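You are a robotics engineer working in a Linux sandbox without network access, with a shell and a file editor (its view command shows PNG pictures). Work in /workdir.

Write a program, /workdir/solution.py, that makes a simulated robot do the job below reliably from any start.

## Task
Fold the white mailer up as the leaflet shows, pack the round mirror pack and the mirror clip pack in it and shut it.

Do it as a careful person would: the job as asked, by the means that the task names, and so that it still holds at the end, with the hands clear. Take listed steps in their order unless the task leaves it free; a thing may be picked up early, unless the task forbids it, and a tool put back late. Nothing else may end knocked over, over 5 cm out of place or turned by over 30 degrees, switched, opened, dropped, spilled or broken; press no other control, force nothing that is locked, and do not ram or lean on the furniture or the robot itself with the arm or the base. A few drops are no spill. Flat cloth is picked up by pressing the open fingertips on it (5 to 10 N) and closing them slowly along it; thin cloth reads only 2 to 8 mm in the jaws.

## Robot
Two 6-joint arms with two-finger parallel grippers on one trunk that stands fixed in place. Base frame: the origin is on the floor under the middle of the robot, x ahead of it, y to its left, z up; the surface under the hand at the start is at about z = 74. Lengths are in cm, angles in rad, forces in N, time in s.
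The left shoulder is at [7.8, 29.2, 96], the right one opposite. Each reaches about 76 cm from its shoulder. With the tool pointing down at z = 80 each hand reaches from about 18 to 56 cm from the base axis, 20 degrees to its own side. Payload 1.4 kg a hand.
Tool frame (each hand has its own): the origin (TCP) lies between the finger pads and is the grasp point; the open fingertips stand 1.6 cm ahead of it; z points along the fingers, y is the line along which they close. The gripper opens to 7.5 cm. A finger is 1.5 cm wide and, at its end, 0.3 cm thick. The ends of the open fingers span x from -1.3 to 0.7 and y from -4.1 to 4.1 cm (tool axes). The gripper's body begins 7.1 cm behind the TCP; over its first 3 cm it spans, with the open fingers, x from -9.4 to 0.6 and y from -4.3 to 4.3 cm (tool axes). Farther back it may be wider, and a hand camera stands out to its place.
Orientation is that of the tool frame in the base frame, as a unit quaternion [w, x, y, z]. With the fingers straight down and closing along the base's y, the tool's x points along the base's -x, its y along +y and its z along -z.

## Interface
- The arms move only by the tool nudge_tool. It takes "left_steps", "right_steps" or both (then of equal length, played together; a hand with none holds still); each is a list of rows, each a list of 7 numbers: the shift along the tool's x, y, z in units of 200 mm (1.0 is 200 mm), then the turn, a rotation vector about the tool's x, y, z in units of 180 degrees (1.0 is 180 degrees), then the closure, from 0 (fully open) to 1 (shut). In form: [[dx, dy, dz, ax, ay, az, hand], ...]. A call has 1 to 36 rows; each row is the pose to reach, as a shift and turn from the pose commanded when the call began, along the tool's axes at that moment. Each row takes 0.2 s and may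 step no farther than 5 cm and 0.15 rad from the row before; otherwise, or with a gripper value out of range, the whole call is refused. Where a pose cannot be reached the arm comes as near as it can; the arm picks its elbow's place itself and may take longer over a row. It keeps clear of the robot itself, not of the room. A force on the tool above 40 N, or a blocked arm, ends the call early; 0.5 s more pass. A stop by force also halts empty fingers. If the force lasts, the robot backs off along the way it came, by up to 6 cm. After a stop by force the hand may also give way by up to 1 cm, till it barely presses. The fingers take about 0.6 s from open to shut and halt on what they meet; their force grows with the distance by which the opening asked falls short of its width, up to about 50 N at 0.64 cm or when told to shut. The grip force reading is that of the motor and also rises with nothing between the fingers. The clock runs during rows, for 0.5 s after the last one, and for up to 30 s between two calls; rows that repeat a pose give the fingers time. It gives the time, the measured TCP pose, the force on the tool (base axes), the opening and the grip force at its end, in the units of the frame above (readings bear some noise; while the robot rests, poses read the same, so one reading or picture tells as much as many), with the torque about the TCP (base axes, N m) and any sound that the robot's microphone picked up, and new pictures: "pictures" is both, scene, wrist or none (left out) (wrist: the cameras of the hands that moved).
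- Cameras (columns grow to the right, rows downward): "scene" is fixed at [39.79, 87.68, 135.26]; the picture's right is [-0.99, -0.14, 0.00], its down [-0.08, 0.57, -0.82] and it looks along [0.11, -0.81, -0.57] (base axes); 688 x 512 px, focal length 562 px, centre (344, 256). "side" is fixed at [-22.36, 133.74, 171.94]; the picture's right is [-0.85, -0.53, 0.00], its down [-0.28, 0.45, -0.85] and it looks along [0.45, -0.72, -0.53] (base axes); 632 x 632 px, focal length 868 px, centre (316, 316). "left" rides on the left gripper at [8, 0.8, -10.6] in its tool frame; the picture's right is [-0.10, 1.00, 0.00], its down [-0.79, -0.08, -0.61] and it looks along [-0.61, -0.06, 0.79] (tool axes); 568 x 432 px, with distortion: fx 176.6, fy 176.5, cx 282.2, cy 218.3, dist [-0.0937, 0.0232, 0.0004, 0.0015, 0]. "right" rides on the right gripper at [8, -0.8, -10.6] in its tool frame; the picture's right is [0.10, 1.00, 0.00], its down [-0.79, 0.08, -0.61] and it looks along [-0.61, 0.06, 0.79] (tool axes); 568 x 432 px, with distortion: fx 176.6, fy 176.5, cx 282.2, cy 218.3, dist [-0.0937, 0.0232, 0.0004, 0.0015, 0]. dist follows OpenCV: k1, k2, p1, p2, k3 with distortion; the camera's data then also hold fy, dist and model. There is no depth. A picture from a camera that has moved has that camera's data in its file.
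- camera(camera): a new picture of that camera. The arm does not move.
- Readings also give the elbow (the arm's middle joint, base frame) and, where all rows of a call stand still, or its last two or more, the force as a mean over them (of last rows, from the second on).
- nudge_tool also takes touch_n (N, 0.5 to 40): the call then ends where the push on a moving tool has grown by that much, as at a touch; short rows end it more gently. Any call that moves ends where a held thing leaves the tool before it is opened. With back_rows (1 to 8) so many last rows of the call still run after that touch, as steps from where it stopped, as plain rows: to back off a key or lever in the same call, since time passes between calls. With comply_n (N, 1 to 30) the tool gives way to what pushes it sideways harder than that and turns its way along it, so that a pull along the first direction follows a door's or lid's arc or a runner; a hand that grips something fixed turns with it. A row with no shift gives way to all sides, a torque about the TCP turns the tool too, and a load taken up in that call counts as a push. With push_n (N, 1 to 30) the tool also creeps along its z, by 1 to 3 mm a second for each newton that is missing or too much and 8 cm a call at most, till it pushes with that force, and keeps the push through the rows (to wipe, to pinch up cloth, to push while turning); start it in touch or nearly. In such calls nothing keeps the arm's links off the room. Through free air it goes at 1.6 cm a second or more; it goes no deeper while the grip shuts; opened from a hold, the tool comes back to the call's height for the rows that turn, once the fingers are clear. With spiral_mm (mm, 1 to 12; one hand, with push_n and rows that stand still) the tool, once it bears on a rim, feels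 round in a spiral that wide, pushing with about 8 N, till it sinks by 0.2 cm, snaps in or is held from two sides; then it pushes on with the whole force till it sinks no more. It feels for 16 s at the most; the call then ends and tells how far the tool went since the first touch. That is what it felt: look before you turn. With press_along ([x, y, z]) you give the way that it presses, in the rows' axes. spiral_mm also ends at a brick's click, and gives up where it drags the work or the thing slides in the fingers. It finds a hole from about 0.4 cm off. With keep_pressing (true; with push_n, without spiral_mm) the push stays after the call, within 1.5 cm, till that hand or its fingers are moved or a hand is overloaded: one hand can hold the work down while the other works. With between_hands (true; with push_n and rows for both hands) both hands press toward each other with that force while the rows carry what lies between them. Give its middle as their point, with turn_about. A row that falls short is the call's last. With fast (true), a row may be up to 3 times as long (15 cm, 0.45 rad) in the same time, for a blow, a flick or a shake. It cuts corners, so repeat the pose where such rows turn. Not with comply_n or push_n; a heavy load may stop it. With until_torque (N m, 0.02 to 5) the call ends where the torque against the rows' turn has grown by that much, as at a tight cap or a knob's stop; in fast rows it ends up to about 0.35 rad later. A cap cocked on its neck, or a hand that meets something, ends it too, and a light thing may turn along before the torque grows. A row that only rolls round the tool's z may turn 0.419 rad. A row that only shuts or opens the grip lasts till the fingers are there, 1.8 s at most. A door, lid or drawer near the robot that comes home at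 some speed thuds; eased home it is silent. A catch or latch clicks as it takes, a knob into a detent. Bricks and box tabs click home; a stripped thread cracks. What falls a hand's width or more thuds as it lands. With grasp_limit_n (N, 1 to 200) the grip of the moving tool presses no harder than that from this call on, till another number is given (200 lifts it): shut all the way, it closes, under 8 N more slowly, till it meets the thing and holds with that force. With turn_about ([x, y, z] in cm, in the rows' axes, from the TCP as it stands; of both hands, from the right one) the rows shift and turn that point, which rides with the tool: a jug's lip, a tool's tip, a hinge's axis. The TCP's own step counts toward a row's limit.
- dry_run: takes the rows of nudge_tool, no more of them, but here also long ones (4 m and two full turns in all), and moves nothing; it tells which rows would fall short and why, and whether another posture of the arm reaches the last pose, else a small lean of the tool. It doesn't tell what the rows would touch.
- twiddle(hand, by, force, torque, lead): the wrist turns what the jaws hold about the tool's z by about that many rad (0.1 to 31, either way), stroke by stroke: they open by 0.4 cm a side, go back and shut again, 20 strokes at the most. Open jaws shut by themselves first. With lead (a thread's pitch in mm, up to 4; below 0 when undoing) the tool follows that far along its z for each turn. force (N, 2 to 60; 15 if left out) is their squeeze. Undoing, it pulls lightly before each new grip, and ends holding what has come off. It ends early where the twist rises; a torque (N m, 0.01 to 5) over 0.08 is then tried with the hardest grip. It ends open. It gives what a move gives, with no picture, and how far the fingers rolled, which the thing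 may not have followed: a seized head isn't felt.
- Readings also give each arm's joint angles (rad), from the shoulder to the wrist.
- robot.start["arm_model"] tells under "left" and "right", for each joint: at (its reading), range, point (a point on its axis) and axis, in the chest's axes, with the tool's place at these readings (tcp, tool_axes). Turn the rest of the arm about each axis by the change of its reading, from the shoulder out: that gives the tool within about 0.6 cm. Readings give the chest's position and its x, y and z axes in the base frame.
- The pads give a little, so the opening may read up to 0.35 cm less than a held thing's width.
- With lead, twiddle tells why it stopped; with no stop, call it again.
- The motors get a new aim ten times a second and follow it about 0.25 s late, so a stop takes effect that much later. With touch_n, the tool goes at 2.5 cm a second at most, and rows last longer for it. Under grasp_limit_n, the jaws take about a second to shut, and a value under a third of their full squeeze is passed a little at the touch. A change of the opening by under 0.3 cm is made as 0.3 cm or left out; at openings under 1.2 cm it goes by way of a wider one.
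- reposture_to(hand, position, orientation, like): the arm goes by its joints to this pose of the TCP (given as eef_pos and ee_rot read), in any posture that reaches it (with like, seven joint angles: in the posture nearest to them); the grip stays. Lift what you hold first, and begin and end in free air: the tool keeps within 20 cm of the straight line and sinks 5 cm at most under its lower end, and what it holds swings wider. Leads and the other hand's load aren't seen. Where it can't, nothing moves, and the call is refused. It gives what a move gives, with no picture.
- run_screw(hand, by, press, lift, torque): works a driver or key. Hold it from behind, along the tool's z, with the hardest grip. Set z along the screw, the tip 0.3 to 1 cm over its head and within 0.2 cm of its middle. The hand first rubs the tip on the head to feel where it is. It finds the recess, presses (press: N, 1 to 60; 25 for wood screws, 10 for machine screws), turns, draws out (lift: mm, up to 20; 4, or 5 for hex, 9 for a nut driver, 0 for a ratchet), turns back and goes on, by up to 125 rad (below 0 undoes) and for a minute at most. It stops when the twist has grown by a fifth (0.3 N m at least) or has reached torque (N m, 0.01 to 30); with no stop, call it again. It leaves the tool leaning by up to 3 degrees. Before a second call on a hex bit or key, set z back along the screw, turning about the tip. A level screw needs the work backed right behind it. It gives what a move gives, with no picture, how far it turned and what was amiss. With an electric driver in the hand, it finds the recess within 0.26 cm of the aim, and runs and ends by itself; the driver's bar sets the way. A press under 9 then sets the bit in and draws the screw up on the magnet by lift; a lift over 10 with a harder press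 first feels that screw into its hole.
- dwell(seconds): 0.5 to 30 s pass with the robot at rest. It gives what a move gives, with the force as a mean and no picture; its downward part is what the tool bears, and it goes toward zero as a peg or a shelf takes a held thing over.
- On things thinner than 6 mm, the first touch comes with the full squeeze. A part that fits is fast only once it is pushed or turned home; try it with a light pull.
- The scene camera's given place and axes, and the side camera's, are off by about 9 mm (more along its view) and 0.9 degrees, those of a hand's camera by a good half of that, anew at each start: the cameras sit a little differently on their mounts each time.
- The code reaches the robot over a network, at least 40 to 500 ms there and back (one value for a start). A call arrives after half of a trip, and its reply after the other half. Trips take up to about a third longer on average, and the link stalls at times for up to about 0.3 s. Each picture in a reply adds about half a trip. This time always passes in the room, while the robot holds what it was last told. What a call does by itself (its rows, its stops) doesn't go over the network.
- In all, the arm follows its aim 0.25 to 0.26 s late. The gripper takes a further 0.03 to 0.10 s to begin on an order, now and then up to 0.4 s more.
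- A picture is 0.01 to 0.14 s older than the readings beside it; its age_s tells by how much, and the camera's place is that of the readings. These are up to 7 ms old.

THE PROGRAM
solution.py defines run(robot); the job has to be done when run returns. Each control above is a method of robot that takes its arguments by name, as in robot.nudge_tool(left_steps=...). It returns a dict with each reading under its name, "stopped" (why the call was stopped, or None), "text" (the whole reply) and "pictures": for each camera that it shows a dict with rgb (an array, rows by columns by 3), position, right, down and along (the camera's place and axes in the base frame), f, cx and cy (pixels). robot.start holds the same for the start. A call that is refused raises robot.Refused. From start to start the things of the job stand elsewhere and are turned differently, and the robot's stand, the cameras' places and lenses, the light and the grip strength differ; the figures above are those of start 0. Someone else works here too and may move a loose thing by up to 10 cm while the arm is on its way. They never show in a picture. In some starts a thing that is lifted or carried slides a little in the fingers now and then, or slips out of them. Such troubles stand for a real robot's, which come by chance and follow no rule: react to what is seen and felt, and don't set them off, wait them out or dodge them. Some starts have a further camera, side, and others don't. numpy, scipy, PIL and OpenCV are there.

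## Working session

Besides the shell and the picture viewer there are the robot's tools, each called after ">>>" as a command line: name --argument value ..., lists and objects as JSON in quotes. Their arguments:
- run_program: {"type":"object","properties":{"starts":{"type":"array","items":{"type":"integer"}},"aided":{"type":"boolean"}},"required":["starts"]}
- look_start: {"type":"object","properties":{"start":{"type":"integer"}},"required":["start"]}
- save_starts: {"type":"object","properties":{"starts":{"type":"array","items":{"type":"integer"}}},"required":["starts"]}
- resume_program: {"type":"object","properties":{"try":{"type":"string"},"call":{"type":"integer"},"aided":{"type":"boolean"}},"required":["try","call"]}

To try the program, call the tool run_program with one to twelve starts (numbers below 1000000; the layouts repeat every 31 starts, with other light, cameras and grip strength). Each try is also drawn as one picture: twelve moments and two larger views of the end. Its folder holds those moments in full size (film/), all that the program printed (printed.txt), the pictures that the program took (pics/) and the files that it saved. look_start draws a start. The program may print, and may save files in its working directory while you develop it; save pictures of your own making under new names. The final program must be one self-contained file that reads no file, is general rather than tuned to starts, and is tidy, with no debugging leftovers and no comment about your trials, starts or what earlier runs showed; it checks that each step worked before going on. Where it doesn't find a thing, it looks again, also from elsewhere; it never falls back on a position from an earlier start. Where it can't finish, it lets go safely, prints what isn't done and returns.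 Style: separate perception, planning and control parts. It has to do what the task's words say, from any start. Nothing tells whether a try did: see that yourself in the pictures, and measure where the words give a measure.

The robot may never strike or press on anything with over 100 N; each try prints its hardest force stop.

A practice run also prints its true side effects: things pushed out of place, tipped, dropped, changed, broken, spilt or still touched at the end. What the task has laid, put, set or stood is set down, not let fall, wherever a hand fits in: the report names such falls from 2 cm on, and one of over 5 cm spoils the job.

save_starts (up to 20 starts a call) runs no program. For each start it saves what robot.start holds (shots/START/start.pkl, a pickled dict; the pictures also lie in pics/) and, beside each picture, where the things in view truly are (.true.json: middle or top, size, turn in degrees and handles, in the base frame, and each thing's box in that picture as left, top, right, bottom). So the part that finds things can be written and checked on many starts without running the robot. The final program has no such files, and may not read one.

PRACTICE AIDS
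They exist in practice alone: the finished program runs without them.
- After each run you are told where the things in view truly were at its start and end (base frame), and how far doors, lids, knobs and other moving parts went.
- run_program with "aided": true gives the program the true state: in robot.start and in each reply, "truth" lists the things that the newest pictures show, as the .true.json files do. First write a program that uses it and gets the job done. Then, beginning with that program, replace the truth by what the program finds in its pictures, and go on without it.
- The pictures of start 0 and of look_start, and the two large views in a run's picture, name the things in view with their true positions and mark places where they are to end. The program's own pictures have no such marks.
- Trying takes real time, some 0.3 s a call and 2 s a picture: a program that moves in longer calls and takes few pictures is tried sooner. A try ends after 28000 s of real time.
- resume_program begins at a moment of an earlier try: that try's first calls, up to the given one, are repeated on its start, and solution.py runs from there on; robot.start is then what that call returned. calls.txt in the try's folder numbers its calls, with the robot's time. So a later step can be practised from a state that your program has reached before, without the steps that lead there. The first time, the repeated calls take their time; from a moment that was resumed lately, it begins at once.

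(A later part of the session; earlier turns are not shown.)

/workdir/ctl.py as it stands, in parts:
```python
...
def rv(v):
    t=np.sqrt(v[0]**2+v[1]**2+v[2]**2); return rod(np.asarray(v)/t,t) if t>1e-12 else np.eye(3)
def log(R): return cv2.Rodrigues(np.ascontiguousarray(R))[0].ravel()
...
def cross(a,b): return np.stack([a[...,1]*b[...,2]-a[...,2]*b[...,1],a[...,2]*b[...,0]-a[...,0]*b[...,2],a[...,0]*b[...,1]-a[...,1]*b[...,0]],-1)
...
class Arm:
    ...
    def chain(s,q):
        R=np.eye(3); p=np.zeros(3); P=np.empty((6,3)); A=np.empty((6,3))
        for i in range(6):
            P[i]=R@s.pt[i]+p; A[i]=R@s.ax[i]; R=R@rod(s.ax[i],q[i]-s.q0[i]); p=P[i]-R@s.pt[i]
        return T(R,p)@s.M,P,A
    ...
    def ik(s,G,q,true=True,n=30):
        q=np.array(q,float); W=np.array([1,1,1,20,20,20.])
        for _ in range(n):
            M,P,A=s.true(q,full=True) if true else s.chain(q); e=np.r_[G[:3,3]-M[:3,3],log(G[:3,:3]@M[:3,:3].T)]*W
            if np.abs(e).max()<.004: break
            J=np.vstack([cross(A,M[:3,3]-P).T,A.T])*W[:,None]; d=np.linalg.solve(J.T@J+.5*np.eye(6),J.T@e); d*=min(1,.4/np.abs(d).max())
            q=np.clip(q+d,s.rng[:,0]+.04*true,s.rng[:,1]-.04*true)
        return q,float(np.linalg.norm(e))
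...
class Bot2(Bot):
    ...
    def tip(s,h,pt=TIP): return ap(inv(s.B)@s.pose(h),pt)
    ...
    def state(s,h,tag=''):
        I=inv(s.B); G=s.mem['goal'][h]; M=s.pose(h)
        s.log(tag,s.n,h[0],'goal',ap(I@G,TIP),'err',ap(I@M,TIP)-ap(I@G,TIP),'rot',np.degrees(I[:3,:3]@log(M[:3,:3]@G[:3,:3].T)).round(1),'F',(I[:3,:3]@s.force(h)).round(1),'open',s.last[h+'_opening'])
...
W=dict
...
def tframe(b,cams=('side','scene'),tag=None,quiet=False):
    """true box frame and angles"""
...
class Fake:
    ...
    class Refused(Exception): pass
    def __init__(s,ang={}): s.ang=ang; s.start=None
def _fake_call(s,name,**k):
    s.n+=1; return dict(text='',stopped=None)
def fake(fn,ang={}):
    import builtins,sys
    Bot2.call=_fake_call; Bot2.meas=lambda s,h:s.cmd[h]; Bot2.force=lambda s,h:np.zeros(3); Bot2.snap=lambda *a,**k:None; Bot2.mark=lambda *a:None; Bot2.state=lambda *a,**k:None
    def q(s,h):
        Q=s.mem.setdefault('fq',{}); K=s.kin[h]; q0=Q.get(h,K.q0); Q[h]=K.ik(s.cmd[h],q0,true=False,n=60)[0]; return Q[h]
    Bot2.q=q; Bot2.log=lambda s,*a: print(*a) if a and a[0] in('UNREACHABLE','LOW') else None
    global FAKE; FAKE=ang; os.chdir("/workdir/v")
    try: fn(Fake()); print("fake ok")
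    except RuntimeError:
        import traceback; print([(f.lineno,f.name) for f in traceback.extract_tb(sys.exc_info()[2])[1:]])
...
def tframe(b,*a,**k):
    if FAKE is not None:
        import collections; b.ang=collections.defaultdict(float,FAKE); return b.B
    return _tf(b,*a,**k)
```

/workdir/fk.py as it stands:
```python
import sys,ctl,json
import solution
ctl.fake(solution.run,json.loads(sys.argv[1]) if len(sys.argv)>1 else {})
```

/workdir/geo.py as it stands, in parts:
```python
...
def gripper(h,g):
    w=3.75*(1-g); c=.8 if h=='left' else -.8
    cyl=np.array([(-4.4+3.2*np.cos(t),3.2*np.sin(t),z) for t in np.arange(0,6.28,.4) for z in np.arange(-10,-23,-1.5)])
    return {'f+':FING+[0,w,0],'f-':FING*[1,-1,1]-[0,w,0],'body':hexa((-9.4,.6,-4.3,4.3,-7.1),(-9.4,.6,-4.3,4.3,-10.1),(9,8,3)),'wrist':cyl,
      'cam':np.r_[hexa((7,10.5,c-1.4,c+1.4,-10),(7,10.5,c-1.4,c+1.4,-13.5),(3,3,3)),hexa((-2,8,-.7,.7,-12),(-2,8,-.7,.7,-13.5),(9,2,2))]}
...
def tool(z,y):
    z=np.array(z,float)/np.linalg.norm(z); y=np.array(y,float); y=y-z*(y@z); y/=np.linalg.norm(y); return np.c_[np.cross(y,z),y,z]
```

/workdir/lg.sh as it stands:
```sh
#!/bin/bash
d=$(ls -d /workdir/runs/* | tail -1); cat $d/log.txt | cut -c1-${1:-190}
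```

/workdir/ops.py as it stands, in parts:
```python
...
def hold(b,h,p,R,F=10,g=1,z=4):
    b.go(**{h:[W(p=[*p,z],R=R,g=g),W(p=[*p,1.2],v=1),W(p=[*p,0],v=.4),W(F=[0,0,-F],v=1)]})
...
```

View /workdir/start0/pics/000_side.png

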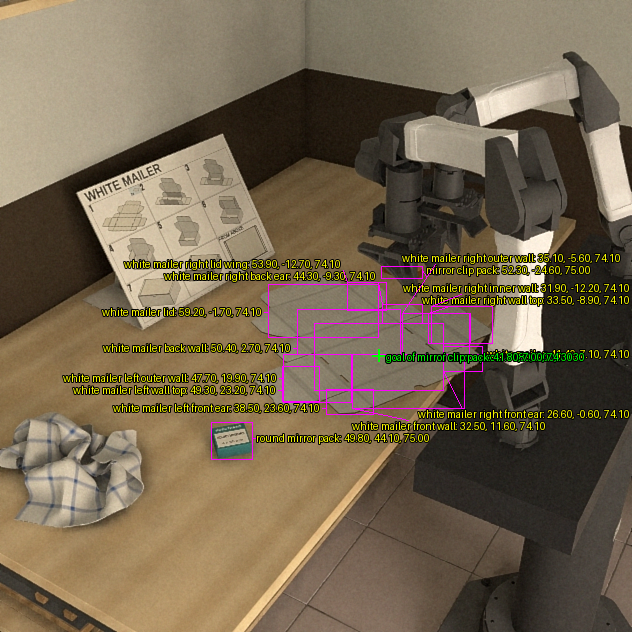

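View /workdir/start0/pics/000_scene.png

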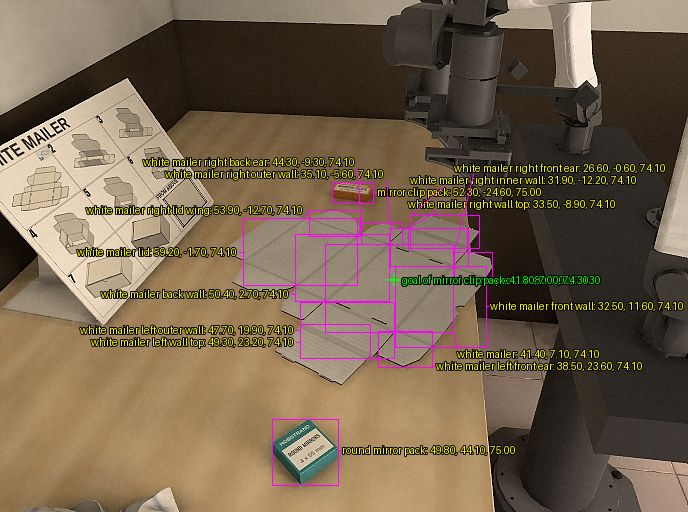

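```bash
cd /workdir && ls runs && cat shots/1/pics/*scene*.true.json | head -c 3000; ls shots/1 shots/1/pics
```

```text
003_start15
004_start15
005_start15
006_start22
006_start25
007_start5
008_start30
009_start1
010_start1
011_start1
012_start1
013_start1
014_start1
015_start1
016_start1
017_start1
018_start1
019_start1
020_start1
021_start1
{"time_s": 0.0, "things": [{"name": "white mailer", "centre": [41.9, 0.4, 74.1], "size": [21.6, 13.3, 0.3], "yaw": -102.0, "tilt": 0, "foot_top_z": [74.0, 74.3], "box": [226, 241, 361, 351]}, {"name": "round mirror pack", "centre": [47.3, 37.3, 75.0], "size": [5.8, 5.8, 2.1], "yaw": 138.0, "tilt": 0, "foot_top_z": [74.0, 76.1], "box": [195, 159, 215, 184]}, {"name": "white mailer inside", "top": [42.3, 0.3, 74.3], "size": [17.2, 10.6], "yaw": -102.0}, {"name": "mirror clip pack", "centre": [47.7, -33.3, 75.0], "size": [8.4, 4.4, 2.0], "yaw": -54.0, "tilt": 0, "foot_top_z": [74.0, 76.0], "box": [440, 393, 523, 453]}, {"name": "white mailer right front ear", "centre": [29.4, -10.8, 74.1], "handles": [[29.3, -13.3, 74.1]], "moves": "turns", "axis": [-0.98, 0.21, 0.0], "pivot": [29.8, -7.8, 74.1], "now": -0.0, "shut_open": [90.0, 0.0], "box": [214, 349, 274, 393]}, {"name": "white mailer left front ear", "centre": [35.0, 15.6, 74.1], "handles": [[35.9, 17.9, 74.1]], "moves": "turns", "axis": [0.98, -0.21, 0.0], "pivot": [34.2, 12.7, 74.1], "now": -0.0, "shut_open": [90.0, 0.0], "box": [181, 239, 224, 268]}, {"name": "white mailer right outer wall", "centre": [38.9, -13.5, 74.1], "moves": "turns", "axis": [-0.98, 0.21, 0.0], "pivot": [39.6, -10.2, 74.1], "now": 0.0, "shut_open": [90.0, 0.0], "box": [265, 325, 382, 387]}, {"name": "white mailer right wall top", "centre": [38.1, -17.1, 74.1], "moves": "turns", "axis": [-0.98, 0.21, 0.0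], "pivot": [38.2, -16.8, 74.1], "now": 0.0, "shut_open": [90.0, 0.0], "box": [282, 359, 381, 389]}, {"name": "white mailer left wall top", "centre": [45.6, 17.9, 74.1], "moves": "turns", "axis": [0.98, -0.21, 0.0], "pivot": [45.5, 17.5, 74.1], "now": 0.0, "shut_open": [90.0, 0.0], "box": [218, 225, 257, 235]}, {"name": "white mailer left outer wall", "centre": [44.8, 14.3, 74.1], "moves": "turns", "axis": [0.98, -0.21, 0.0], "pivot": [44.1, 11.0, 74.1], "now": 0.0, "shut_open": [90.0, 0.0], "box": [216, 219, 309, 258]}, {"name": "white mailer right inner wall", "centre": [37.4, -20.7, 74.1], "handles": [[36.9, -23.2, 74.1]], "moves": "turns", "axis": [-0.98, 0.21, 0.0], "pivot": [38.1, -17.4, 74.1], "now": 0.0, "shut_open": [90.0, 0.0], "box": [283, 362, 401, 429]}, {"name": "white mailer left inner wall", "centre": [46.3, 21.4, 74.1], "handles": [[46.9, 23.9, 74.1]], "moves": "turns", "axis": [0.98, -0.21, 0.0], "pivot": [45.7, 18.2, 74.1], "now": 0.0, "shut_open": [90.0, 0.0], "box": [211, 204, 256, 234]}, {"name": "white mailer front wall", "centre": [32.1, 2.4, 74.1], "moves": "turns", "axis": [0.21, 0.98, 0.0], "pivot": [35.4, 1.7, 74.1], "now": 0.0, "shut_open": [90.0, 0.0], "box": [182, 259, 264, 363]}, {"name": "white mailer right back ear", "centre": [48.7, -14.9, 74.1], "handles": [[47.8, -17.2, 74.1]], "moves": "turns", "axis": [-0.98, 0.21, 0.0], "pivot": [49.5, -12.0, 74.1], "now": 0.0, "shut_open": [90.0, 0.0], "box": [362, 312, 414, 354]}, {"name": "white mailer left back ear", "centre": [54.3, 11.5, 74.1],shots/1:
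pics
start.pkl

shots/1/pics:
000_left.json
000_left.png
000_left.true.json
000_right.json
000_right.png
000_right.true.json
000_scene.json
000_scene.png
000_scene.true.json
000_side.json
000_side.png
000_side.true.json
```

```bash
cd /workdir && cat >> ops.py <<'EOF'

def edgeR(h,o,lam,side=0):
    o3=np.array([*o,0.]); t=np.cross(Z,o3); t*=np.sign(t[0]+.01*t[1])
    return tool(-Z-o3*np.tan(np.radians(lam))+t*np.tan(np.radians(side)),[0,1,0] if abs(o[1])>.5 else [1 if h=='left' else -1,0,0])
def seat(b,h,c,o,L,R,dn=3,pre=6,gap=.7,z0=3,fmax=14,out=None):
    c=np.array([*c,0.]); o=np.array([*o,0.]); pt=np.array([-.3-np.clip(R[2,0]*5,-.7,.7),3.75*np.sign(R[:,1]@o),1.6]); out=[] if out is None else out
    def go(*w,**k):
        b.go(**{h:[W(pt=pt,**x) for x in w]},**k); r=(b.tip(h,pt)-c-o*L)@np.c_[o,Z]; out.append('%.2f,%.2f'%tuple(r)); return r
    b.go(**{h:W(pt=pt,p=c+o*(L+gap)+z0*Z,R=R,g=0)})
    r=go(W(p=c+o*(L+gap)+Z,v=1),W(p=c+o*(L+gap)-.1*Z,F=-dn*Z),step=.5)
    for f in np.arange(dn+2,fmax+.1,2):
        r=go(W(p=c+o*(L-.3)-.1*Z,F=-dn*Z-o*f),step=.7)
        if r[0]<-.25: break
    out.append('f%d'%f)
    go(W(F=-.3*dn*Z-o*pre),step=.5)
    return pt,go,c,o
def trial2(b,h,c,o,L,lam,side,dn,pre,key,rise=1.3):
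    out=[]; pt,go,c,o=seat(b,h,c,o,L,edgeR(h,o,lam,side),dn,pre,out=out)
    go(W(p=c+o*(L-.4)+rise*Z,F=-pre*o+.5*Z),step=.25)
    B=tframe(b,(h,),quiet=True); b.log(lam,side,dn,pre,*out,'ANG',b.ang.get(key),(inv(b.B)@B)[:2,3])
    b.go(**{h:[W(F=[0,0,0],v=1),W(d=o*2.5,v=.7),W(d=2*Z)]})
EOF
cat > solution.py <<'EOF'
import sys; sys.path.insert(0,'/workdir')
from ops import *
def run(robot):
    b=Bot2(robot,'/workdir/runs/016_start1/m1.pkl'); b.B=tframe(b); b.dry=False
    b.go(left=W(p=[10,20,8]))
    hold(b,'right',(16,-5),ori(30,30,20),F=14); b.state('right')
    for lam,side,dn,pre in [(12,24,3,6),(12,24,3,6),(12,24,5,6),(8,24,3,6),(16,24,3,6),(12,24,2,8),(12,24,3,4)]:
        trial2(b,'left',(20.3,9.72),(0,1),5.63,lam,side,dn,pre,'llw'); b.B=tframe(b,('left',),quiet=True) if 0 else b.B
    b.go(left=W(d=[0,0,4]),right=W(d=[0,0,3])); hold(b,'right',(0,-4),ori(30,60,25),F=14); b.B=tframe(b)
    for lam,side,dn,pre in [(12,0,3,6),(12,0,3,6),(12,0,5,6),(8,0,3,6),(16,0,3,6),(12,0,2,8),(12,0,3,4)]:
        trial2(b,'left',(0,10.83),(0,1),13.82,lam,side,dn,pre,'low')
    b.go(left=W(d=[0,0,4]),right=W(d=[0,0,3])); hold(b,'right',(3,-8),ori(30,60,25),F=14); b.B=tframe(b)
    b.go(left=W(p=[-8,12,6],R=edgeR('left',(-1,0),8)))
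    for lam,side,dn,pre in [(8,0,3,6),(8,0,3,6),(8,0,5,6),(6,0,3,6),(10,0,3,6),(8,0,2,8),(8,0,3,4)]:
        trial2(b,'left',(-6.65,7),(-1,0),6.65,lam,side,dn,pre,'fw')
    tframe(b)
EOF
python3 fk.py
```

```text
fake ok
```

>>> resume_program --try "016_start1" --call 125 --aided true

```text
start 1: the program ran to its end; ended at 397 s after 203 calls; force stops 0; side effects: mailer is still touched; picture: runs/022_start1/film.png
truly, at the start (base frame, cm): white mailer middle [41.9, 0.4, 74.1], turned -102.0 degrees; round mirror pack middle [47.3, 37.3, 75.0], turned 138.0 degrees; white mailer inside top [42.3, 0.3, 74.3], turned -102.0 degrees; mirror clip pack middle [47.7, -33.3, 75.0], turned -54.0 degrees; white mailer right front ear middle [29.4, -10.8, 74.1], turned to -0.0 degrees (shut 90.0, open 0.0); white mailer left front ear middle [35.0, 15.6, 74.1], turned to -0.0 degrees (shut 90.0, open 0.0); white mailer right outer wall middle [38.9, -13.5, 74.1], turned to 0.0 degrees (shut 90.0, open 0.0); white mailer right wall top middle [38.1, -17.1, 74.1], turned to 0.0 degrees (shut 90.0, open 0.0); white mailer left wall top middle [45.6, 17.9, 74.1], turned to 0.0 degrees (shut 90.0, open 0.0); white mailer left outer wall middle [44.8, 14.3, 74.1], turned to 0.0 degrees (shut 90.0, open 0.0); white mailer right inner wall middle [37.4, -20.7, 74.1], turned to 0.0 degrees (shut 90.0, open 0.0); white mailer left inner wall middle [46.3, 21.4, 74.1], turned to 0.0 degrees (shut 90.0, open 0.0); white mailer front wall middle [32.1, 2.4, 74.1], turned to 0.0 degrees (shut 90.0, open 0.0); white mailer right back ear middle [48.7, -14.9, 74.1], turned to 0.0 degrees (shut 90.0, open 0.0); white mailer left back ear middle [54.3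, 11.5, 74.1], turned to 0.0 degrees (shut 90.0, open 0.0); white mailer back wall middle [51.7, -1.7, 74.1], turned to -0.0 degrees (shut 90.0, open 0.0)
truly, at the end (base frame, cm): white mailer middle [38.3, 0.5, 74.1], turned -101.0 degrees; round mirror pack middle [47.3, 37.3, 75.0], turned 138.0 degrees; white mailer inside top [38.7, 0.4, 74.3], turned -101.0 degrees; mirror clip pack middle [47.7, -33.3, 75.0], turned -54.0 degrees; white mailer right outer wall middle [35.5, -13.4, 74.2], turned to 0.1 degrees (shut 90.0, open 0.0); white mailer front wall middle [28.5, 2.5, 74.2], turned to 1.3 degrees (shut 90.0, open 0.0); white mailer right back ear middle [45.3, -14.7, 74.2], turned to 0.1 degrees (shut 90.0, open 0.0); white mailer right wall top middle [34.7, -17.0, 74.2], turned to -0.0 degrees (shut 90.0, open 0.0); white mailer left front ear middle [31.3, 15.7, 74.2], turned to 0.0 degrees (shut 90.0, open 0.0); white mailer back wall middle [48.1, -1.5, 74.1], turned to 0.0 degrees (shut 90.0, open 0.0); white mailer right inner wall middle [34.0, -20.6, 74.2], turned to -0.0 degrees (shut 90.0, open 0.0); white mailer right front ear middle [25.9, -10.8, 74.2], turned to 0.0 degrees (shut 90.0, open 0.0); white mailer left outer wall middle [41.1, 14.4, 74.2], turned to 0.0 degrees (shut 90.0, open 0.0); white mailer right lid wing middle [55.4, -15.4, 74.2], turned to 0.3 degrees (shut 90.0, open 0.0); white mailer left wall top middle [41.8, 18.0, 74.2], turned to 0.7 degrees (shut 90.0, open 0.0); white mailer lid middle [57.7, -3.4, 74.2], turned to -0.0 degrees (shut 90.0, open 0.0)
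truly, parts that move: white mailer right front ear turns from 90 (shut) to 0 (open) degrees: -0 at the start, -0 to -0 on the way, 0 at the end; white mailer left front ear turns from 90 (shut) to 0 (open) degrees: -0 at the start, -0 to -0 on the way, 0 at the end; white mailer right outer wall turns from 90 (shut) to 0 (open) degrees: 0 at the start, 0 to 0.1 on the way, 0.1 at the end; white mailer right wall top turns from 90 (shut) to 0 (open) degrees: 0 at the start, 0 to 0 on the way, -0 at the end; white mailer left wall top turns from 90 (shut) to 0 (open) degrees: 0 at the start, 0 to 3.9 on the way, 0.7 at the end; white mailer left outer wall turns from 90 (shut) to 0 (open) degrees: 0 at the start, 0 to 4 on the way, 0 at the end; white mailer right inner wall turns from 90 (shut) to 0 (open) degrees: 0 at the start, 0 to 0 on the way, -0 at the end; white mailer left inner wall turns from 90 (shut) to 0 (open) degrees: 0 at the start, 0 to 3.7 on the way, 0.9 at the end
```

```bash
cd /workdir && ./lg.sh
```

```text
T 127 [36.5 -0.2] -2.0 
 129 r goal [16. -5. -0.] err [-0.53 -0.2   0.16] rot [-0.6  1.   0. ] F [ 1.3  1.6 20.6] open 0.0
12 24 3 6 0.93,0.06 0.47,0.13 -0.45,0.17 f7 -0.41,0.40 -4.54,2.16 ANG 0.0 [0.01 0.01]
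12 24 3 6 0.84,0.05 0.37,0.14 0.05,0.17 -0.65,0.21 f9 -0.42,0.20 -0.47,0.93 ANG 5.0 [0.11 0.11]
12 24 5 6 0.83,0.02 0.10,0.08 -0.13,0.14 -0.78,0.12 f11 -0.48,0.20 -0.46,0.60 ANG 2.2 [0.16 0.11]
8 24 3 6 0.78,0.07 0.37,0.11 -0.44,0.18 f7 -0.57,0.38 -0.58,0.71 ANG 3.9 [0.21 0.2 ]
16 24 3 6 0.92,0.06 0.05,0.14 -0.62,0.17 f7 -0.69,0.43 -0.69,0.78 ANG 3.9 [0.35 0.4 ]
12 24 2 8 0.80,0.09 0.27,0.13 -0.63,0.18 f6 -0.84,0.26 -0.94,0.94 ANG 5.1 [0.5  0.53]
12 24 3 4 0.85,0.05 0.38,0.12 -0.65,0.14 f7 -0.55,0.18 -2.15,1.63 ANG 0.2 [0.55 0.54]
T 191 [36.9  0.3] -5.3 
12 0 3 6 0.83,-0.19 0.37,-0.20 0.27,-0.20 0.09,-0.17 -0.53,-0.18 f11 -0.36,-0.15 -0.45,1.22 ANG 2.7 [0. 0.]
12 0 3 6 0.91,-0.19 0.55,-0.21 0.44,-0.20 0.25,-0.19 -0.17,-0.17 -0.63,-0.18 f13 -0.40,-0.17 -0.47,1.21 ANG 3.2 [0.02 0.  ]
12 0 5 6 0.88,-0.23 0.46,-0.20 0.33,-0.21 0.19,-0.21 -0.63,-0.18 f13 -0.41,-0.17 -0.50,1.37 ANG 3.5 [0.02 0.  ]
8 0 3 6 0.78,-0.20 -0.36,-0.17 f5 -0.41,-0.15 -0.50,1.31 ANG 3.3 [0.02 0.  ]
16 0 3 6 0.76,-0.22 0.26,-0.17 0.21,-0.19 -0.23,-0.17 -0.58,-0.14 f11 -0.41,-0.15 -0.51,1.33 ANG 3.1 [0.02 0.  ]
12 0 2 8 0.74,-0.19 0.27,-0.20 0.18,-0.17 -0.01,-0.19 -0.53,-0.16 f10 -0.45,-0.15 -0.52,1.27 ANG 2.5 [0.02 0.  ]
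12 0 3 4 0.85,-0.21 0.43,-0.19 0.09,-0.18 -0.06,-0.18 -0.47,-0.19 f11 -0.34,-0.16 -0.39,1.31 ANG 4.0 [0.02 0.  ]
T 263 [36.9  0.3] -5.1 
8 0 3 6 1.18,0.00 0.60,0.01 -0.02,0.03 -0.30,0.05 f9 -0.22,0.05 -3.84,2.25 ANG 0.7 [0.25 0.08]
8 0 3 6 1.30,-0.01 0.43,0.01 0.06,0.03 -0.70,0.05 f9 -0.62,0.04 -0.97,1.04 ANG 8.1 [0.45 0.12]
8 0 5 6 1.38,-0.04 1.00,0.01 0.44,0.03 -0.28,0.03 f11 -0.95,0.05 -3.80,2.22 ANG 0.5 [0.63 0.18]
6 0 3 6 1.28,-0.04 0.44,0.01 0.24,0.02 -0.02,0.02 -0.30,0.03 f11 -1.14,0.05 -2.28,1.49 ANG 0.1 [0.7 0.2]
10 0 3 6 1.20,0.01 0.81,0.04 -0.26,0.03 f7 -1.19,0.06 -4.04,2.32 ANG 0.4 [0.79 0.19]
8 0 2 8 1.06,-0.00 -0.42,0.04 f4 -1.42,0.06 -5.46,2.68 ANG 0.6 [1.32 0.34]
8 0 3 4 1.18,-0.02 0.27,0.02 0.13,0.04 -0.11,0.05 -0.71,0.05 f11 -2.03,0.05 -3.05,1.77 ANG 1.3 [1.39 0.34]
T 328 [38.3  0.5] -11.4 
```

```bash
cd /workdir && python3 - <<'EOF'
import re
s=open('ops.py').read()
s=s[:s.index('def seat(')]+'''def seat(b,h,c,o,L,R,dn=3,pre=6,gap=.5,z0=3,fmax=14,out=None,lim=-.5,keep=.6):
    c=np.array([*c,0.]); o=np.array([*o,0.]); pt=np.array([-.3-np.clip(R[2,0]*5,-.7,.7),3.75*np.sign(R[:,1]@o),1.6]); out=[] if out is None else out
    def go(*w,**k):
        b.go(**{h:[W(pt=pt,**x) for x in w]},**k); r=(b.tip(h,pt)-c-o*L)@np.c_[o,Z]; out.append('%.2f,%.2f'%tuple(r)); return r
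    b.go(**{h:W(pt=pt,p=c+o*(L+gap)+z0*Z,R=R,g=0)})
    r=go(W(p=c+o*(L+gap)+Z,v=1),W(p=c+o*(L+gap)-.1*Z,F=-dn*Z),step=.5); z=r[1]-.05
    for f in np.arange(dn+3,fmax+.1,2):
        r=go(W(p=c+o*(L-.4)+z*Z,F=-dn*Z-o*f),step=.7)
        if r[0]<lim: break
    out[:]=[out[0],out[-1],'f%d'%f]
    go(W(F=-keep*dn*Z-o*pre),step=.5)
    return pt,go,c,o
def trial2(b,h,c,o,L,lam,side,dn,pre,key,rise=1.3,v=.25,**k):
    out=[]; pt,go,c,o=seat(b,h,c,o,L,edgeR(h,o,lam,side),dn,pre,out=out,**k)
    go(W(p=c+o*(L-.5)+rise*Z,F=-pre*o+.5*Z),step=v)
    B=tframe(b,(h,),quiet=True); b.log(lam,side,dn,pre,v,*out,'ANG',b.ang.get(key),(inv(b.B)@B)[:2,3])
    b.go(**{h:[W(F=[0,0,0],v=1),W(d=o*2.5,v=.7),W(d=2*Z)]}); b.B=tframe(b,(h,),quiet=True)
def hold2(b,h,p,R,F=14,lat=(0,0),g=1,z=4):
    b.go(**{h:[W(p=[*p,z],R=R,g=g),W(p=[*p,1.2],v=1),W(p=[*p,0],v=.4),W(F=[0,0,-F],v=1),W(F=[*lat,-F],v=1)]})
def pinch(b,h,c,o,L,lam,side,dn,key,ang=12,sq=8,gap=.5):
    R=edgeR(h,o,lam,side); c=np.array([*c,0.]); o=np.array([*o,0.]); x=-.3-np.clip(R[2,0]*5,-.7,.7); sg=np.sign(R[:,1]@o); po=np.array([x,3.75*sg,1.6]); pm=np.array([x,0,1.6]); out=[]
    def go(*w,**k):
        b.go(**{h:list(w)},**k); w=b.last[h+'_opening']/2
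        out.append('%.2f,%.2f|%.2f,%.2f'%(*((b.tip(h,[x,w*sg,1.6])-c-o*L)@np.c_[o,Z]),*((b.tip(h,[x,-w*sg,1.6])-c)@np.c_[o,Z])))
    m=c+o*(L+gap-3.75)
    b.go(**{h:W(pt=pm,p=m+3*Z,R=R,g=0)})
    go(W(pt=pm,p=m+Z,v=1),W(pt=pm,p=m,v=.4),W(F=-dn*Z,v=1))
    go(W(g=.25,F=-dn*Z),hold=4,grasp_limit_n=sq); w=b.last[h+'_opening']/2; out.append('g%.1f'%b.last[h+'_grasp_force'])
    pi=np.array([x,-w*sg,1.6]); p=ap(inv(b.B)@b.mem['goal'][h],pi)
    go(W(pt=pi,p=p,R=rv(np.cross(o,Z)*np.radians(ang))@R,F=-dn*Z),step=.5)
    B=tframe(b,(h,),quiet=True); b.log('P',lam,side,dn,sq,*out,'ANG',b.ang.get(key),(inv(b.B)@B)[:2,3])
    b.go(**{h:[W(g=0),W(F=[0,0,0],v=1),W(d=3*Z)]}); b.B=tframe(b,(h,),quiet=True)
'''
open('ops.py','w').write(s)
EOF
cat > solution.py <<'EOF'
import sys; sys.path.insert(0,'/workdir')
from ops import *
def run(robot):
    b=Bot2(robot,'/workdir/runs/016_start1/m1.pkl'); b.B=tframe(b); b.dry=False
    b.go(left=W(p=[0,18,8]))
    hold2(b,'right',(5,-3),ori(0,45,25),F=16,lat=(-3,0)); b.state('right')
    b.go(left=W(p=[-8,14,6],R=edgeR('left',(-1,0),8))); b.dry=True
    for lam,side,dn,pre,v in [(8,0,3,6,.25),(8,0,3,6,.25),(8,0,3,6,.1),(8,0,3,6,.6),(10,0,3,8,.25),(8,0,2,8,.25),(8,0,3,4,.25)]:
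        trial2(b,'left',(-6.65,5),(-1,0),6.65,lam,side,dn,pre,'fw',v=v); b.dry=False
    b.go(right=[W(F=[0,0,0],v=1),W(d=[0,0,4]),W(p=[5,-18,8])]); b.B=tframe(b)
    for lam,dn,sq in [(1.5,15,8),(1.5,15,8),(0,15,8),(3,15,8),(1.5,20,8)]:
        pinch(b,'left',(-6.65,5),(-1,0),6.65,lam,0,dn,'fw',ang=8,sq=sq)
    b.go(left=W(p=[0,18,6],R=DOWN))
    for lam,dn,sq in [(1.5,15,8),(1.5,15,8),(0,15,8),(3,15,8),(1.5,20,8)]:
        pinch(b,'left',(0,18.21),(0,1),6.44,lam,0,dn,'liw',sq=sq)
    b.go(left=W(p=[15,13,6]))
    for lam,dn,sq in [(1.5,15,8),(1.5,15,8),(0,15,8),(3,15,8),(1.5,20,8)]:
        pinch(b,'left',(20.3,9.72),(0,1),5.63,lam,30,dn,'llw',sq=sq,gap=.8,ang=10)
    tframe(b)
EOF
sed -i 's/def fake(fn,ang={}):/def fake(fn,ang={}):\n    import collections; Fake.st=collections.defaultdict(lambda:7.)/; s/s.ang=ang; s.start=None/s.ang=ang; s.start=Fake.st/' ctl.py; python3 fk.py
```

```text
UNREACHABLE left [15. 13.  6.] [0.41 1.47 0.07 1.5  1.75 0.36] 1.480205499084729
[(16, 'run'), (85, 'go')]
```

```bash
cd /workdir && sed -i 's/b.go(left=W(p=\[15,13,6\]))/b.go(left=W(p=[15,13,6],R=edgeR("left",(0,1),0,30)))/' solution.py; python3 fk.py
```

```text
fake ok
```

>>> resume_program --try "016_start1" --call 125 --aided true

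```text
start 1: the program crashed; ended at 135 s after 12 calls; force stops 0; side effects: mailer is still touched; mailer front is still touched; picture: runs/023_start1/film.png
truly, at the start (base frame, cm): white mailer middle [41.9, 0.4, 74.1], turned -102.0 degrees; round mirror pack middle [47.3, 37.3, 75.0], turned 138.0 degrees; white mailer inside top [42.3, 0.3, 74.3], turned -102.0 degrees; mirror clip pack middle [47.7, -33.3, 75.0], turned -54.0 degrees; white mailer right front ear middle [29.4, -10.8, 74.1], turned to -0.0 degrees (shut 90.0, open 0.0); white mailer left front ear middle [35.0, 15.6, 74.1], turned to -0.0 degrees (shut 90.0, open 0.0); white mailer right outer wall middle [38.9, -13.5, 74.1], turned to 0.0 degrees (shut 90.0, open 0.0); white mailer right wall top middle [38.1, -17.1, 74.1], turned to 0.0 degrees (shut 90.0, open 0.0); white mailer left wall top middle [45.6, 17.9, 74.1], turned to 0.0 degrees (shut 90.0, open 0.0); white mailer left outer wall middle [44.8, 14.3, 74.1], turned to 0.0 degrees (shut 90.0, open 0.0); white mailer right inner wall middle [37.4, -20.7, 74.1], turned to 0.0 degrees (shut 90.0, open 0.0); white mailer left inner wall middle [46.3, 21.4, 74.1], turned to 0.0 degrees (shut 90.0, open 0.0); white mailer front wall middle [32.1, 2.4, 74.1], turned to 0.0 degrees (shut 90.0, open 0.0); white mailer right back ear middle [48.7, -14.9, 74.1], turned to 0.0 degrees (shut 90.0, open 0.0); white mailer left back ear middle [54.3, 11.5, 74.1], turned to 0.0 degrees (shut 90.0, open 0.0); white mailer back wall middle [51.7, -1.7, 74.1], turned to -0.0 degrees (shut 90.0, open 0.0)
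truly, at the end (base frame, cm): white mailer middle [36.5, -0.2, 74.1], turned -92.0 degrees; round mirror pack middle [47.3, 37.3, 75.0], turned 138.0 degrees; white mailer inside top [36.9, -0.2, 74.3], turned -92.0 degrees; mirror clip pack middle [47.7, -33.3, 75.0], turned -54.0 degrees; white mailer front wall middle [26.5, 0.1, 74.2], turned to 0.1 degrees (shut 90.0, open 0.0); white mailer back wall middle [46.5, -0.5, 74.1], turned to 0.0 degrees (shut 90.0, open 0.0); white mailer left front ear middle [27.1, 13.6, 74.2], turned to 0.0 degrees (shut 90.0, open 0.0); white mailer right outer wall middle [36.0, -14.4, 74.1], turned to 0.0 degrees (shut 90.0, open 0.0); white mailer right back ear middle [45.9, -14.0, 74.2], turned to 0.0 degrees (shut 90.0, open 0.0); white mailer left outer wall middle [37.0, 14.0, 74.2], turned to 0.0 degrees (shut 90.0, open 0.0); white mailer right wall top middle [35.9, -18.1, 74.2], turned to 0.0 degrees (shut 90.0, open 0.0); white mailer left wall top middle [37.1, 17.7, 74.2], turned to 0.0 degrees (shut 90.0, open 0.0); white mailer lid middle [56.3, -0.9, 74.2], turned to -0.0 degrees (shut 90.0, open 0.0); white mailer right front ear middle [26.2, -13.3, 74.2], turned to 0.0 degrees (shut 90.0, open 0.0); white mailer left back ear middle [46.8, 13.0, 74.2], turned to 0.0 degrees (shut 90.0, open 0.0); white mailer right lid wing middle [56.0, -13.1, 74.2], turned to 0.1 degrees (shut 90.0, open 0.0)
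truly, parts that move: white mailer right front ear turns from 90 (shut) to 0 (open) degrees: -0 at the start, -0 to -0 on the way, 0 at the end; white mailer left front ear turns from 90 (shut) to 0 (open) degrees: -0 at the start, -0 to -0 on the way, 0 at the end; white mailer right outer wall turns from 90 (shut) to 0 (open) degrees: 0 at the start, 0 to 0 on the way, 0 at the end; white mailer right wall top turns from 90 (shut) to 0 (open) degrees: 0 at the start, 0 to 0 on the way, 0 at the end; white mailer left wall top turns from 90 (shut) to 0 (open) degrees: 0 at the start, 0 to 0 on the way, 0 at the end; white mailer left outer wall turns from 90 (shut) to 0 (open) degrees: 0 at the start, 0 to 0 on the way, 0 at the end; white mailer right inner wall turns from 90 (shut) to 0 (open) degrees: 0 at the start, 0 to 0 on the way, 0 at the end; white mailer left inner wall turns from 90 (shut) to 0 (open) degrees: 0 at the start, 0 to 0 on the way, 0 at the end
Traceback (most recent call last):
  File "solution.py", line 9, in run
    trial2(b,'left',(-6.65,5),(-1,0),6.65,lam,side,dn,pre,'fw',v=v); b.dry=False
    ~~~~~~^^^^^^^^^^^^^^^^^^^^^^^^^^^^^^^^^^^^^^^^^^^^^^^^^^^^^^^^^
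  File "/workdir/ops.py", line 54, in trial2
    out=[]; pt,go,c,o=seat(b,h,c,o,L,edgeR(h,o,lam,side),dn,pre,out=out,**k)
                      ~~~~^^^^^^^^^^^^^^^^^^^^^^^^^^^^^^^^^^^^^^^^^^^^^^^^^^
  File "/workdir/ops.py", line 48, in seat
    r=go(W(p=c+o*(L-.4)+z*Z,F=-dn*Z-o*f),step=.7)
  File "/workdir/ops.py", line 44, in go
    b.go(**{h:[W(pt=pt,**x) for x in w]},**k); r=(b.tip(h,pt)-c-o*L)@np.c_[o,Z]; out.append('%.2f,%.2f'%tuple(r)); return r
    ~~~~^^^^^^^^^^^^^^^^^^^^^^^^^^^^^^^^^^^^^
  File "/workdir/ctl.py", line 100, in go
    if s.dry and 'fall short' in s.call('dry_run',**k)['text']: raise RuntimeError('short')
                                                                ^^^^^^^^^^^^^^^^^^^^^^^^^^^
RuntimeError: short
```

```bash
cd /workdir && ./lg.sh
```

```text
T 127 [36.5 -0.2] -2.0 
 129 r goal [ 5. -3. -0.] err [-1.15 -0.24 -0.06] rot [-1.1  1.9  0.4] F [ 0.9 -2.8 23. ] open 0.0
  TEXT 136 left hand out of reach, approached as far as the arm can: row 3 (row 3: the arm would meet the other arm; short by 0.5 cm and 0.017 rad)
  TEXT 137 left hand would fall short: row 1, 2 (row 1: the arm would meet the other arm; short by 1.7 cm and 0.07 rad; no clear posture reaches the last pose from here; it does with the too
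```

```bash
cd /workdir && cat >> geo.py <<'EOF'
from scipy.spatial import cKDTree
_G={}
def cloud(K,h,M,g,q):
    k=(h,round(g,1))
    if k not in _G: G=gripper(h,k[1]); _G[k]=(np.vstack(list(G.values())),np.concatenate([[n]*len(v) for n,v in G.items()]))
    P,N=_G[k]; _,J,_=K.chain(q); L=np.r_[np.linspace(J[4],J[3],4),np.linspace(J[3],J[2],10)]
    return np.r_[ap(M,P),L],np.r_[N,['link']*len(L)],np.r_[np.zeros(len(P)),[3.3]*len(L)]
def apart(b,M=None,g=None):
    M=M or b.cmd; g=g or b.grip
    c=[cloud(b.kin[h],h,M[h],g[h],b.kin[h].ik(M[h],b.mem.get('fq',{}).get(h,b.kin[h].q0),true=False)[0]) for h in H]
    D=np.linalg.norm(c[0][0][:,None]-c[1][0][None],axis=2)-c[0][2][:,None]-c[1][2][None]; i,j=np.unravel_index(D.argmin(),D.shape)
    return round(D.min(),1),str(c[0][1][i]),str(c[1][1][j])
EOF
cat >> fk.py <<'EOF'
EOF
cat > fk.py <<'EOF'
import sys,ctl,json,geo,traceback
import solution
_go=ctl.Bot2.go; seen={}
def go(s,*a,**k):
    r=_go(s,*a,**k); d=geo.apart(s)
    if d[0]<6:
        ln=[f.lineno for f in traceback.extract_stack() if f.name=='run'][0]; seen[ln]=min(seen.get(ln,(9,)),d)
    return r
ctl.Bot2.go=go
ctl.fake(solution.run,json.loads(sys.argv[1]) if len(sys.argv)>1 else {}); print({k:(float(v[0]),*v[1:]) for k,v in seen.items()})
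EOF
python3 fk.py; cat > t.py <<'EOF'
from ops import *
import ctl
def f(r):
    b=Bot2(r,'/workdir/runs/016_start1/m1.pkl')
    for R,p in [(ori(0,45,25),(5,-3)),(ori(60,60,25),(5,-3)),(ori(90,90,25),(5,-3)),(ori(90,90,35),(5,0)),(ori(45,90,35),(5,0))]:
      hold2(b,'right',p,R,F=16,lat=(-3,0)); b.go(left=W(p=[-8,14,6],R=edgeR('left',(-1,0),8)))
      o=[]
      for F in (6,8,14):
        b.go(left=W(pt=np.array([-.3,-3.75,1.6]),p=[-13,5,0],F=[F,0,-3])); o.append(apart(b))
      print(o)
ctl.fake(f)
EOF
python3 t.py
```

```text
fake ok
{9: (2.2, 'body', 'link')}
[(np.float64(2.9), 'body', 'wrist'), (np.float64(2.4), 'body', 'wrist'), (np.float64(0.3), 'body', 'link')]
[(np.float64(1.1), 'body', 'wrist'), (np.float64(0.6), 'body', 'wrist'), (np.float64(-1.0), 'body', 'link')]
[(np.float64(1.7), 'f+', 'body'), (np.float64(0.8), 'f+', 'body'), (np.float64(0.3), 'f-', 'body')]
[(np.float64(1.5), 'f+', 'body'), (np.float64(0.4), 'f+', 'body'), (np.float64(0.2), 'f-', 'body')]
[(np.float64(5.2), 'body', 'body'), (np.float64(5.0), 'body', 'wrist'), (np.float64(3.0), 'body', 'link')]
fake ok
```

```bash
cd /workdir && python3 - <<'EOF'
s=open('solution.py').read().split('\n')
head=s[:5]; two=s[5:10]; rest=s[10:]
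two[0]="    b.go(left=W(p=[0,18,8])); hold2(b,'right',(5,-2),ori(45,90,35),F=16,lat=(-3,0)); b.state('right')"
open('solution.py','w').write('\n'.join(head+["    b.go(right=W(p=[5,-18,8])); b.go(left=W(p=[-8,14,6],R=edgeR('left',(-1,0),8)))"]+rest[1:]+two)+'\n')
EOF
python3 fk.py
```

```text
Traceback (most recent call last):
  File "/workdir/fk.py", line 2, in <module>
    import solution
  File "/workdir/solution.py", line 7
    pinch(b,'left',(-6.65,5),(-1,0),6.65,lam,0,dn,'fw',ang=8,sq=sq)
IndentationError: unexpected indent
```

>>> resume_program --try "016_start1" --call 125 --aided true

```text
start 1: the program crashed; ended at 121 s after 0 calls; force stops 0; side effects: none; picture: runs/024_start1/film.png
truly, at the start (base frame, cm): white mailer middle [41.9, 0.4, 74.1], turned -102.0 degrees; round mirror pack middle [47.3, 37.3, 75.0], turned 138.0 degrees; white mailer inside top [42.3, 0.3, 74.3], turned -102.0 degrees; mirror clip pack middle [47.7, -33.3, 75.0], turned -54.0 degrees; white mailer right front ear middle [29.4, -10.8, 74.1], turned to -0.0 degrees (shut 90.0, open 0.0); white mailer left front ear middle [35.0, 15.6, 74.1], turned to -0.0 degrees (shut 90.0, open 0.0); white mailer right outer wall middle [38.9, -13.5, 74.1], turned to 0.0 degrees (shut 90.0, open 0.0); white mailer right wall top middle [38.1, -17.1, 74.1], turned to 0.0 degrees (shut 90.0, open 0.0); white mailer left wall top middle [45.6, 17.9, 74.1], turned to 0.0 degrees (shut 90.0, open 0.0); white mailer left outer wall middle [44.8, 14.3, 74.1], turned to 0.0 degrees (shut 90.0, open 0.0); white mailer right inner wall middle [37.4, -20.7, 74.1], turned to 0.0 degrees (shut 90.0, open 0.0); white mailer left inner wall middle [46.3, 21.4,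 74.1], turned to 0.0 degrees (shut 90.0, open 0.0); white mailer front wall middle [32.1, 2.4, 74.1], turned to 0.0 degrees (shut 90.0, open 0.0); white mailer right back ear middle [48.7, -14.9, 74.1], turned to 0.0 degrees (shut 90.0, open 0.0); white mailer left back ear middle [54.3, 11.5, 74.1], turned to 0.0 degrees (shut 90.0, open 0.0); white mailer back wall middle [51.7, -1.7, 74.1], turned to -0.0 degrees (shut 90.0, open 0.0)
truly, at the end (base frame, cm): white mailer middle [36.5, -0.2, 74.1], turned -92.0 degrees; round mirror pack middle [47.3, 37.3, 75.0], turned 138.0 degrees; white mailer inside top [36.9, -0.2, 74.3], turned -92.0 degrees; mirror clip pack middle [47.7, -33.3, 75.0], turned -54.0 degrees; white mailer left outer wall middle [37.0, 14.0, 74.2], turned to 0.0 degrees (shut 90.0, open 0.0); white mailer right outer wall middle [36.0, -14.4, 74.2], turned to 0.0 degrees (shut 90.0, open 0.0); white mailer left wall top middle [37.1, 17.7, 74.2], turned to 0.0 degrees (shut 90.0, open 0.0); white mailer right wall top middle [35.9, -18.1, 74.2], turned to 0.0 degrees (shut 90.0, open 0.0); white mailer left front ear middle [27.1, 13.6, 74.2], turned to 0.0 degrees (shut 90.0, open 0.0); white mailer right front ear middle [26.2, -13.4, 74.2], turned to 0.0 degrees (shut 90.0, open 0.0); white mailer right back ear middle [45.9, -14.0, 74.2], turned to 0.0 degrees (shut 90.0, open 0.0); white mailer left back ear middle [46.8, 13.0, 74.2], turned to 0.0 degrees (shut 90.0, open 0.0); white mailer left inner wall middle [37.2, 21.3, 74.2], turned to 0.0 degrees (shut 90.0, open 0.0); white mailer right inner wall middle [35.8, -21.7, 74.2], turned to 0.0 degrees (shut 90.0, open 0.0); white mailer front wall middle [26.5, 0.1, 74.2],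 turned to 0.1 degrees (shut 90.0, open 0.0); white mailer back wall middle [46.5, -0.5, 74.1], turned to -0.0 degrees (shut 90.0, open 0.0)
truly, parts that move: white mailer right front ear turns from 90 (shut) to 0 (open) degrees: -0 at the start, -0 to -0 on the way, 0 at the end; white mailer left front ear turns from 90 (shut) to 0 (open) degrees: -0 at the start, -0 to -0 on the way, 0 at the end; white mailer right outer wall turns from 90 (shut) to 0 (open) degrees: 0 at the start, 0 to 0 on the way, 0 at the end; white mailer right wall top turns from 90 (shut) to 0 (open) degrees: 0 at the start, 0 to 0 on the way, 0 at the end; white mailer left wall top turns from 90 (shut) to 0 (open) degrees: 0 at the start, 0 to 0 on the way, 0 at the end; white mailer left outer wall turns from 90 (shut) to 0 (open) degrees: 0 at the start, 0 to 0 on the way, 0 at the end; white mailer right inner wall turns from 90 (shut) to 0 (open) degrees: 0 at the start, 0 to 0 on the way, 0 at the end; white mailer left inner wall turns from 90 (shut) to 0 (open) degrees: 0 at the start, 0 to 0 on the way, 0 at the end
Traceback (most recent call last):
  File "solution.py", line 7
    pinch(b,'left',(-6.65,5),(-1,0),6.65,lam,0,dn,'fw',ang=8,sq=sq)
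IndentationError: unexpected indent
```

```bash
cd /workdir && ./lg.sh
```

```text
cat: /workdir/runs/024_start1/log.txt: No such file or directory
```

```bash
cd /workdir && cat > solution.py <<'EOF'
import sys; sys.path.insert(0,'/workdir')
from ops import *
def run(robot):
    b=Bot2(robot,'/workdir/runs/016_start1/m1.pkl'); b.B=tframe(b); b.dry=False
    b.go(right=W(p=[5,-18,8])); b.go(left=W(p=[-8,14,6],R=edgeR('left',(-1,0),8)))
    S=[(1.5,15,8),(1.5,15,8),(0,15,8),(3,15,8),(1.5,20,8)]
    for lam,dn,sq in S: pinch(b,'left',(-6.65,5),(-1,0),6.65,lam,0,dn,'fw',ang=8,sq=sq)
    b.go(left=W(p=[0,18,6],R=DOWN))
    for lam,dn,sq in S: pinch(b,'left',(0,18.21),(0,1),6.44,lam,0,dn,'liw',sq=sq)
    b.go(left=W(p=[15,13,6],R=edgeR("left",(0,1),0,30)))
    for lam,dn,sq in S: pinch(b,'left',(20.3,9.72),(0,1),5.63,lam,30,dn,'llw',sq=sq,gap=.8,ang=10)
    b.go(left=W(p=[0,18,8])); hold2(b,'right',(5,-2),ori(45,90,35),F=16,lat=(-3,0)); b.state('right')
    b.go(left=W(p=[-8,14,6],R=edgeR('left',(-1,0),8)))
    for lam,side,dn,pre,v in [(8,0,3,6,.25),(8,0,3,6,.25),(8,0,3,6,.1),(8,0,3,6,.6),(10,0,3,8,.25),(8,0,2,8,.25),(8,0,3,4,.25)]:
        trial2(b,'left',(-6.65,5),(-1,0),6.65,lam,side,dn,pre,'fw',v=v,fmax=12)
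EOF
python3 fk.py
```

```text
fake ok
{15: (4.3, 'body', 'body')}
```

>>> resume_program --try "016_start1" --call 125 --aided true

```text
start 1: the program crashed; ended at 336 s after 106 calls; force stops 0; side effects: mailer lid is still touched; picture: runs/025_start1/film.png
truly, at the start (base frame, cm): white mailer middle [41.9, 0.4, 74.1], turned -102.0 degrees; round mirror pack middle [47.3, 37.3, 75.0], turned 138.0 degrees; white mailer inside top [42.3, 0.3, 74.3], turned -102.0 degrees; mirror clip pack middle [47.7, -33.3, 75.0], turned -54.0 degrees; white mailer right front ear middle [29.4, -10.8, 74.1], turned to -0.0 degrees (shut 90.0, open 0.0); white mailer left front ear middle [35.0, 15.6, 74.1], turned to -0.0 degrees (shut 90.0, open 0.0); white mailer right outer wall middle [38.9, -13.5, 74.1], turned to 0.0 degrees (shut 90.0, open 0.0); white mailer right wall top middle [38.1, -17.1, 74.1], turned to 0.0 degrees (shut 90.0, open 0.0); white mailer left wall top middle [45.6, 17.9, 74.1], turned to 0.0 degrees (shut 90.0, open 0.0); white mailer left outer wall middle [44.8, 14.3, 74.1], turned to 0.0 degrees (shut 90.0, open 0.0); white mailer right inner wall middle [37.4, -20.7, 74.1], turned to 0.0 degrees (shut 90.0, open 0.0); white mailer left inner wall middle [46.3, 21.4, 74.1], turned to 0.0 degrees (shut 90.0, open 0.0); white mailer front wall middle [32.1, 2.4, 74.1], turned to 0.0 degrees (shut 90.0, open 0.0); white mailer right back ear middle [48.7, -14.9, 74.1], turned to 0.0 degrees (shut 90.0, open 0.0); white mailer left back ear middle [54.3, 11.5, 74.1], turned to 0.0 degrees (shut 90.0, open 0.0); white mailer back wall middle [51.7, -1.7, 74.1], turned to -0.0 degrees (shut 90.0, open 0.0)
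truly, at the end (base frame, cm): white mailer middle [37.6, 0.5, 74.2], turned -92.0 degrees; round mirror pack middle [47.3, 37.3, 75.0], turned 138.0 degrees; white mailer inside top [38.0, 0.5, 74.3], turned -92.0 degrees; mirror clip pack middle [47.7, -33.3, 75.0], turned -54.0 degrees; white mailer left lid wing middle [58.0, 11.9, 74.2], turned to 1.0 degrees (shut 90.0, open 0.0); white mailer left back ear middle [48.0, 13.6, 74.2], turned to 0.2 degrees (shut 90.0, open 0.0); white mailer right wall top middle [36.9, -17.4, 74.2], turned to -0.0 degrees (shut 90.0, open 0.0); white mailer right inner wall middle [36.8, -21.0, 74.2], turned to -0.0 degrees (shut 90.0, open 0.0); white mailer right outer wall middle [37.1, -13.7, 74.2], turned to 0.0 degrees (shut 90.0, open 0.0); white mailer lid middle [57.4, -0.3, 74.1], turned to 0.0 degrees (shut 90.0, open 0.0); white mailer right back ear middle [47.0, -13.4, 74.2], turned to 0.0 degrees (shut 90.0, open 0.0); white mailer back wall middle [47.6, 0.1, 74.2], turned to -0.0 degrees (shut 90.0, open 0.0); white mailer tuck flap middle [66.9, -0.6, 74.2], turned to 0.2 degrees (shut 90.0, open 0.0); white mailer right front ear middle [27.2, -12.6, 74.2], turned to 0.2 degrees (shut 90.0, open 0.0); white mailer left outer wall middle [38.1, 14.7, 74.2], turned to 0.0 degrees (shut 90.0, open 0.0); white mailer right lid wing middle [57.1, -12.5, 74.2], turned to 0.1 degrees (shut 90.0, open 0.0)
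truly, parts that move: white mailer right front ear turns from 90 (shut) to 0 (open) degrees: -0 at the start, -0 to 0.2 on the way, 0.2 at the end; white mailer left front ear turns from 90 (shut) to 0 (open) degrees: -0 at the start, -0 to 0.1 on the way, 0.1 at the end; white mailer right outer wall turns from 90 (shut) to 0 (open) degrees: 0 at the start, 0 to 0.2 on the way, 0 at the end; white mailer right wall top turns from 90 (shut) to 0 (open) degrees: 0 at the start, -0.1 to 0 on the way, -0 at the end; white mailer left wall top turns from 90 (shut) to 0 (open) degrees: 0 at the start, -0.5 to 4.7 on the way, 0 at the end; white mailer left outer wall turns from 90 (shut) to 0 (open) degrees: 0 at the start, -0.1 to 0.7 on the way, 0 at the end; white mailer right inner wall turns from 90 (shut) to 0 (open) degrees: 0 at the start, 0 to 0 on the way, -0 at the end; white mailer left inner wall turns from 90 (shut) to 0 (open) degrees: 0 at the start, -0.3 to 10.8 on the way, 0 at the end
Traceback (most recent call last):
  File "solution.py", line 11, in run
    for lam,dn,sq in S: pinch(b,'left',(20.3,9.72),(0,1),5.63,lam,30,dn,'llw',sq=sq,gap=.8,ang=10)
                        ~~~~~^^^^^^^^^^^^^^^^^^^^^^^^^^^^^^^^^^^^^^^^^^^^^^^^^^^^^^^^^^^^^^^^^^^^^
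  File "/workdir/ops.py", line 67, in pinch
    go(W(pt=pm,p=m+Z,v=1),W(pt=pm,p=m,v=.4),W(F=-dn*Z,v=1))
    ~~^^^^^^^^^^^^^^^^^^^^^^^^^^^^^^^^^^^^^^^^^^^^^^^^^^^^^
  File "/workdir/ops.py", line 63, in go
    b.go(**{h:list(w)},**k); w=b.last[h+'_opening']/2
    ~~~~^^^^^^^^^^^^^^^^^^^
  File "/workdir/ctl.py", line 103, in go
    if r['stopped']: raise RuntimeError('stopped')
                     ^^^^^^^^^^^^^^^^^^^^^^^^^^^^^
RuntimeError: stopped
```

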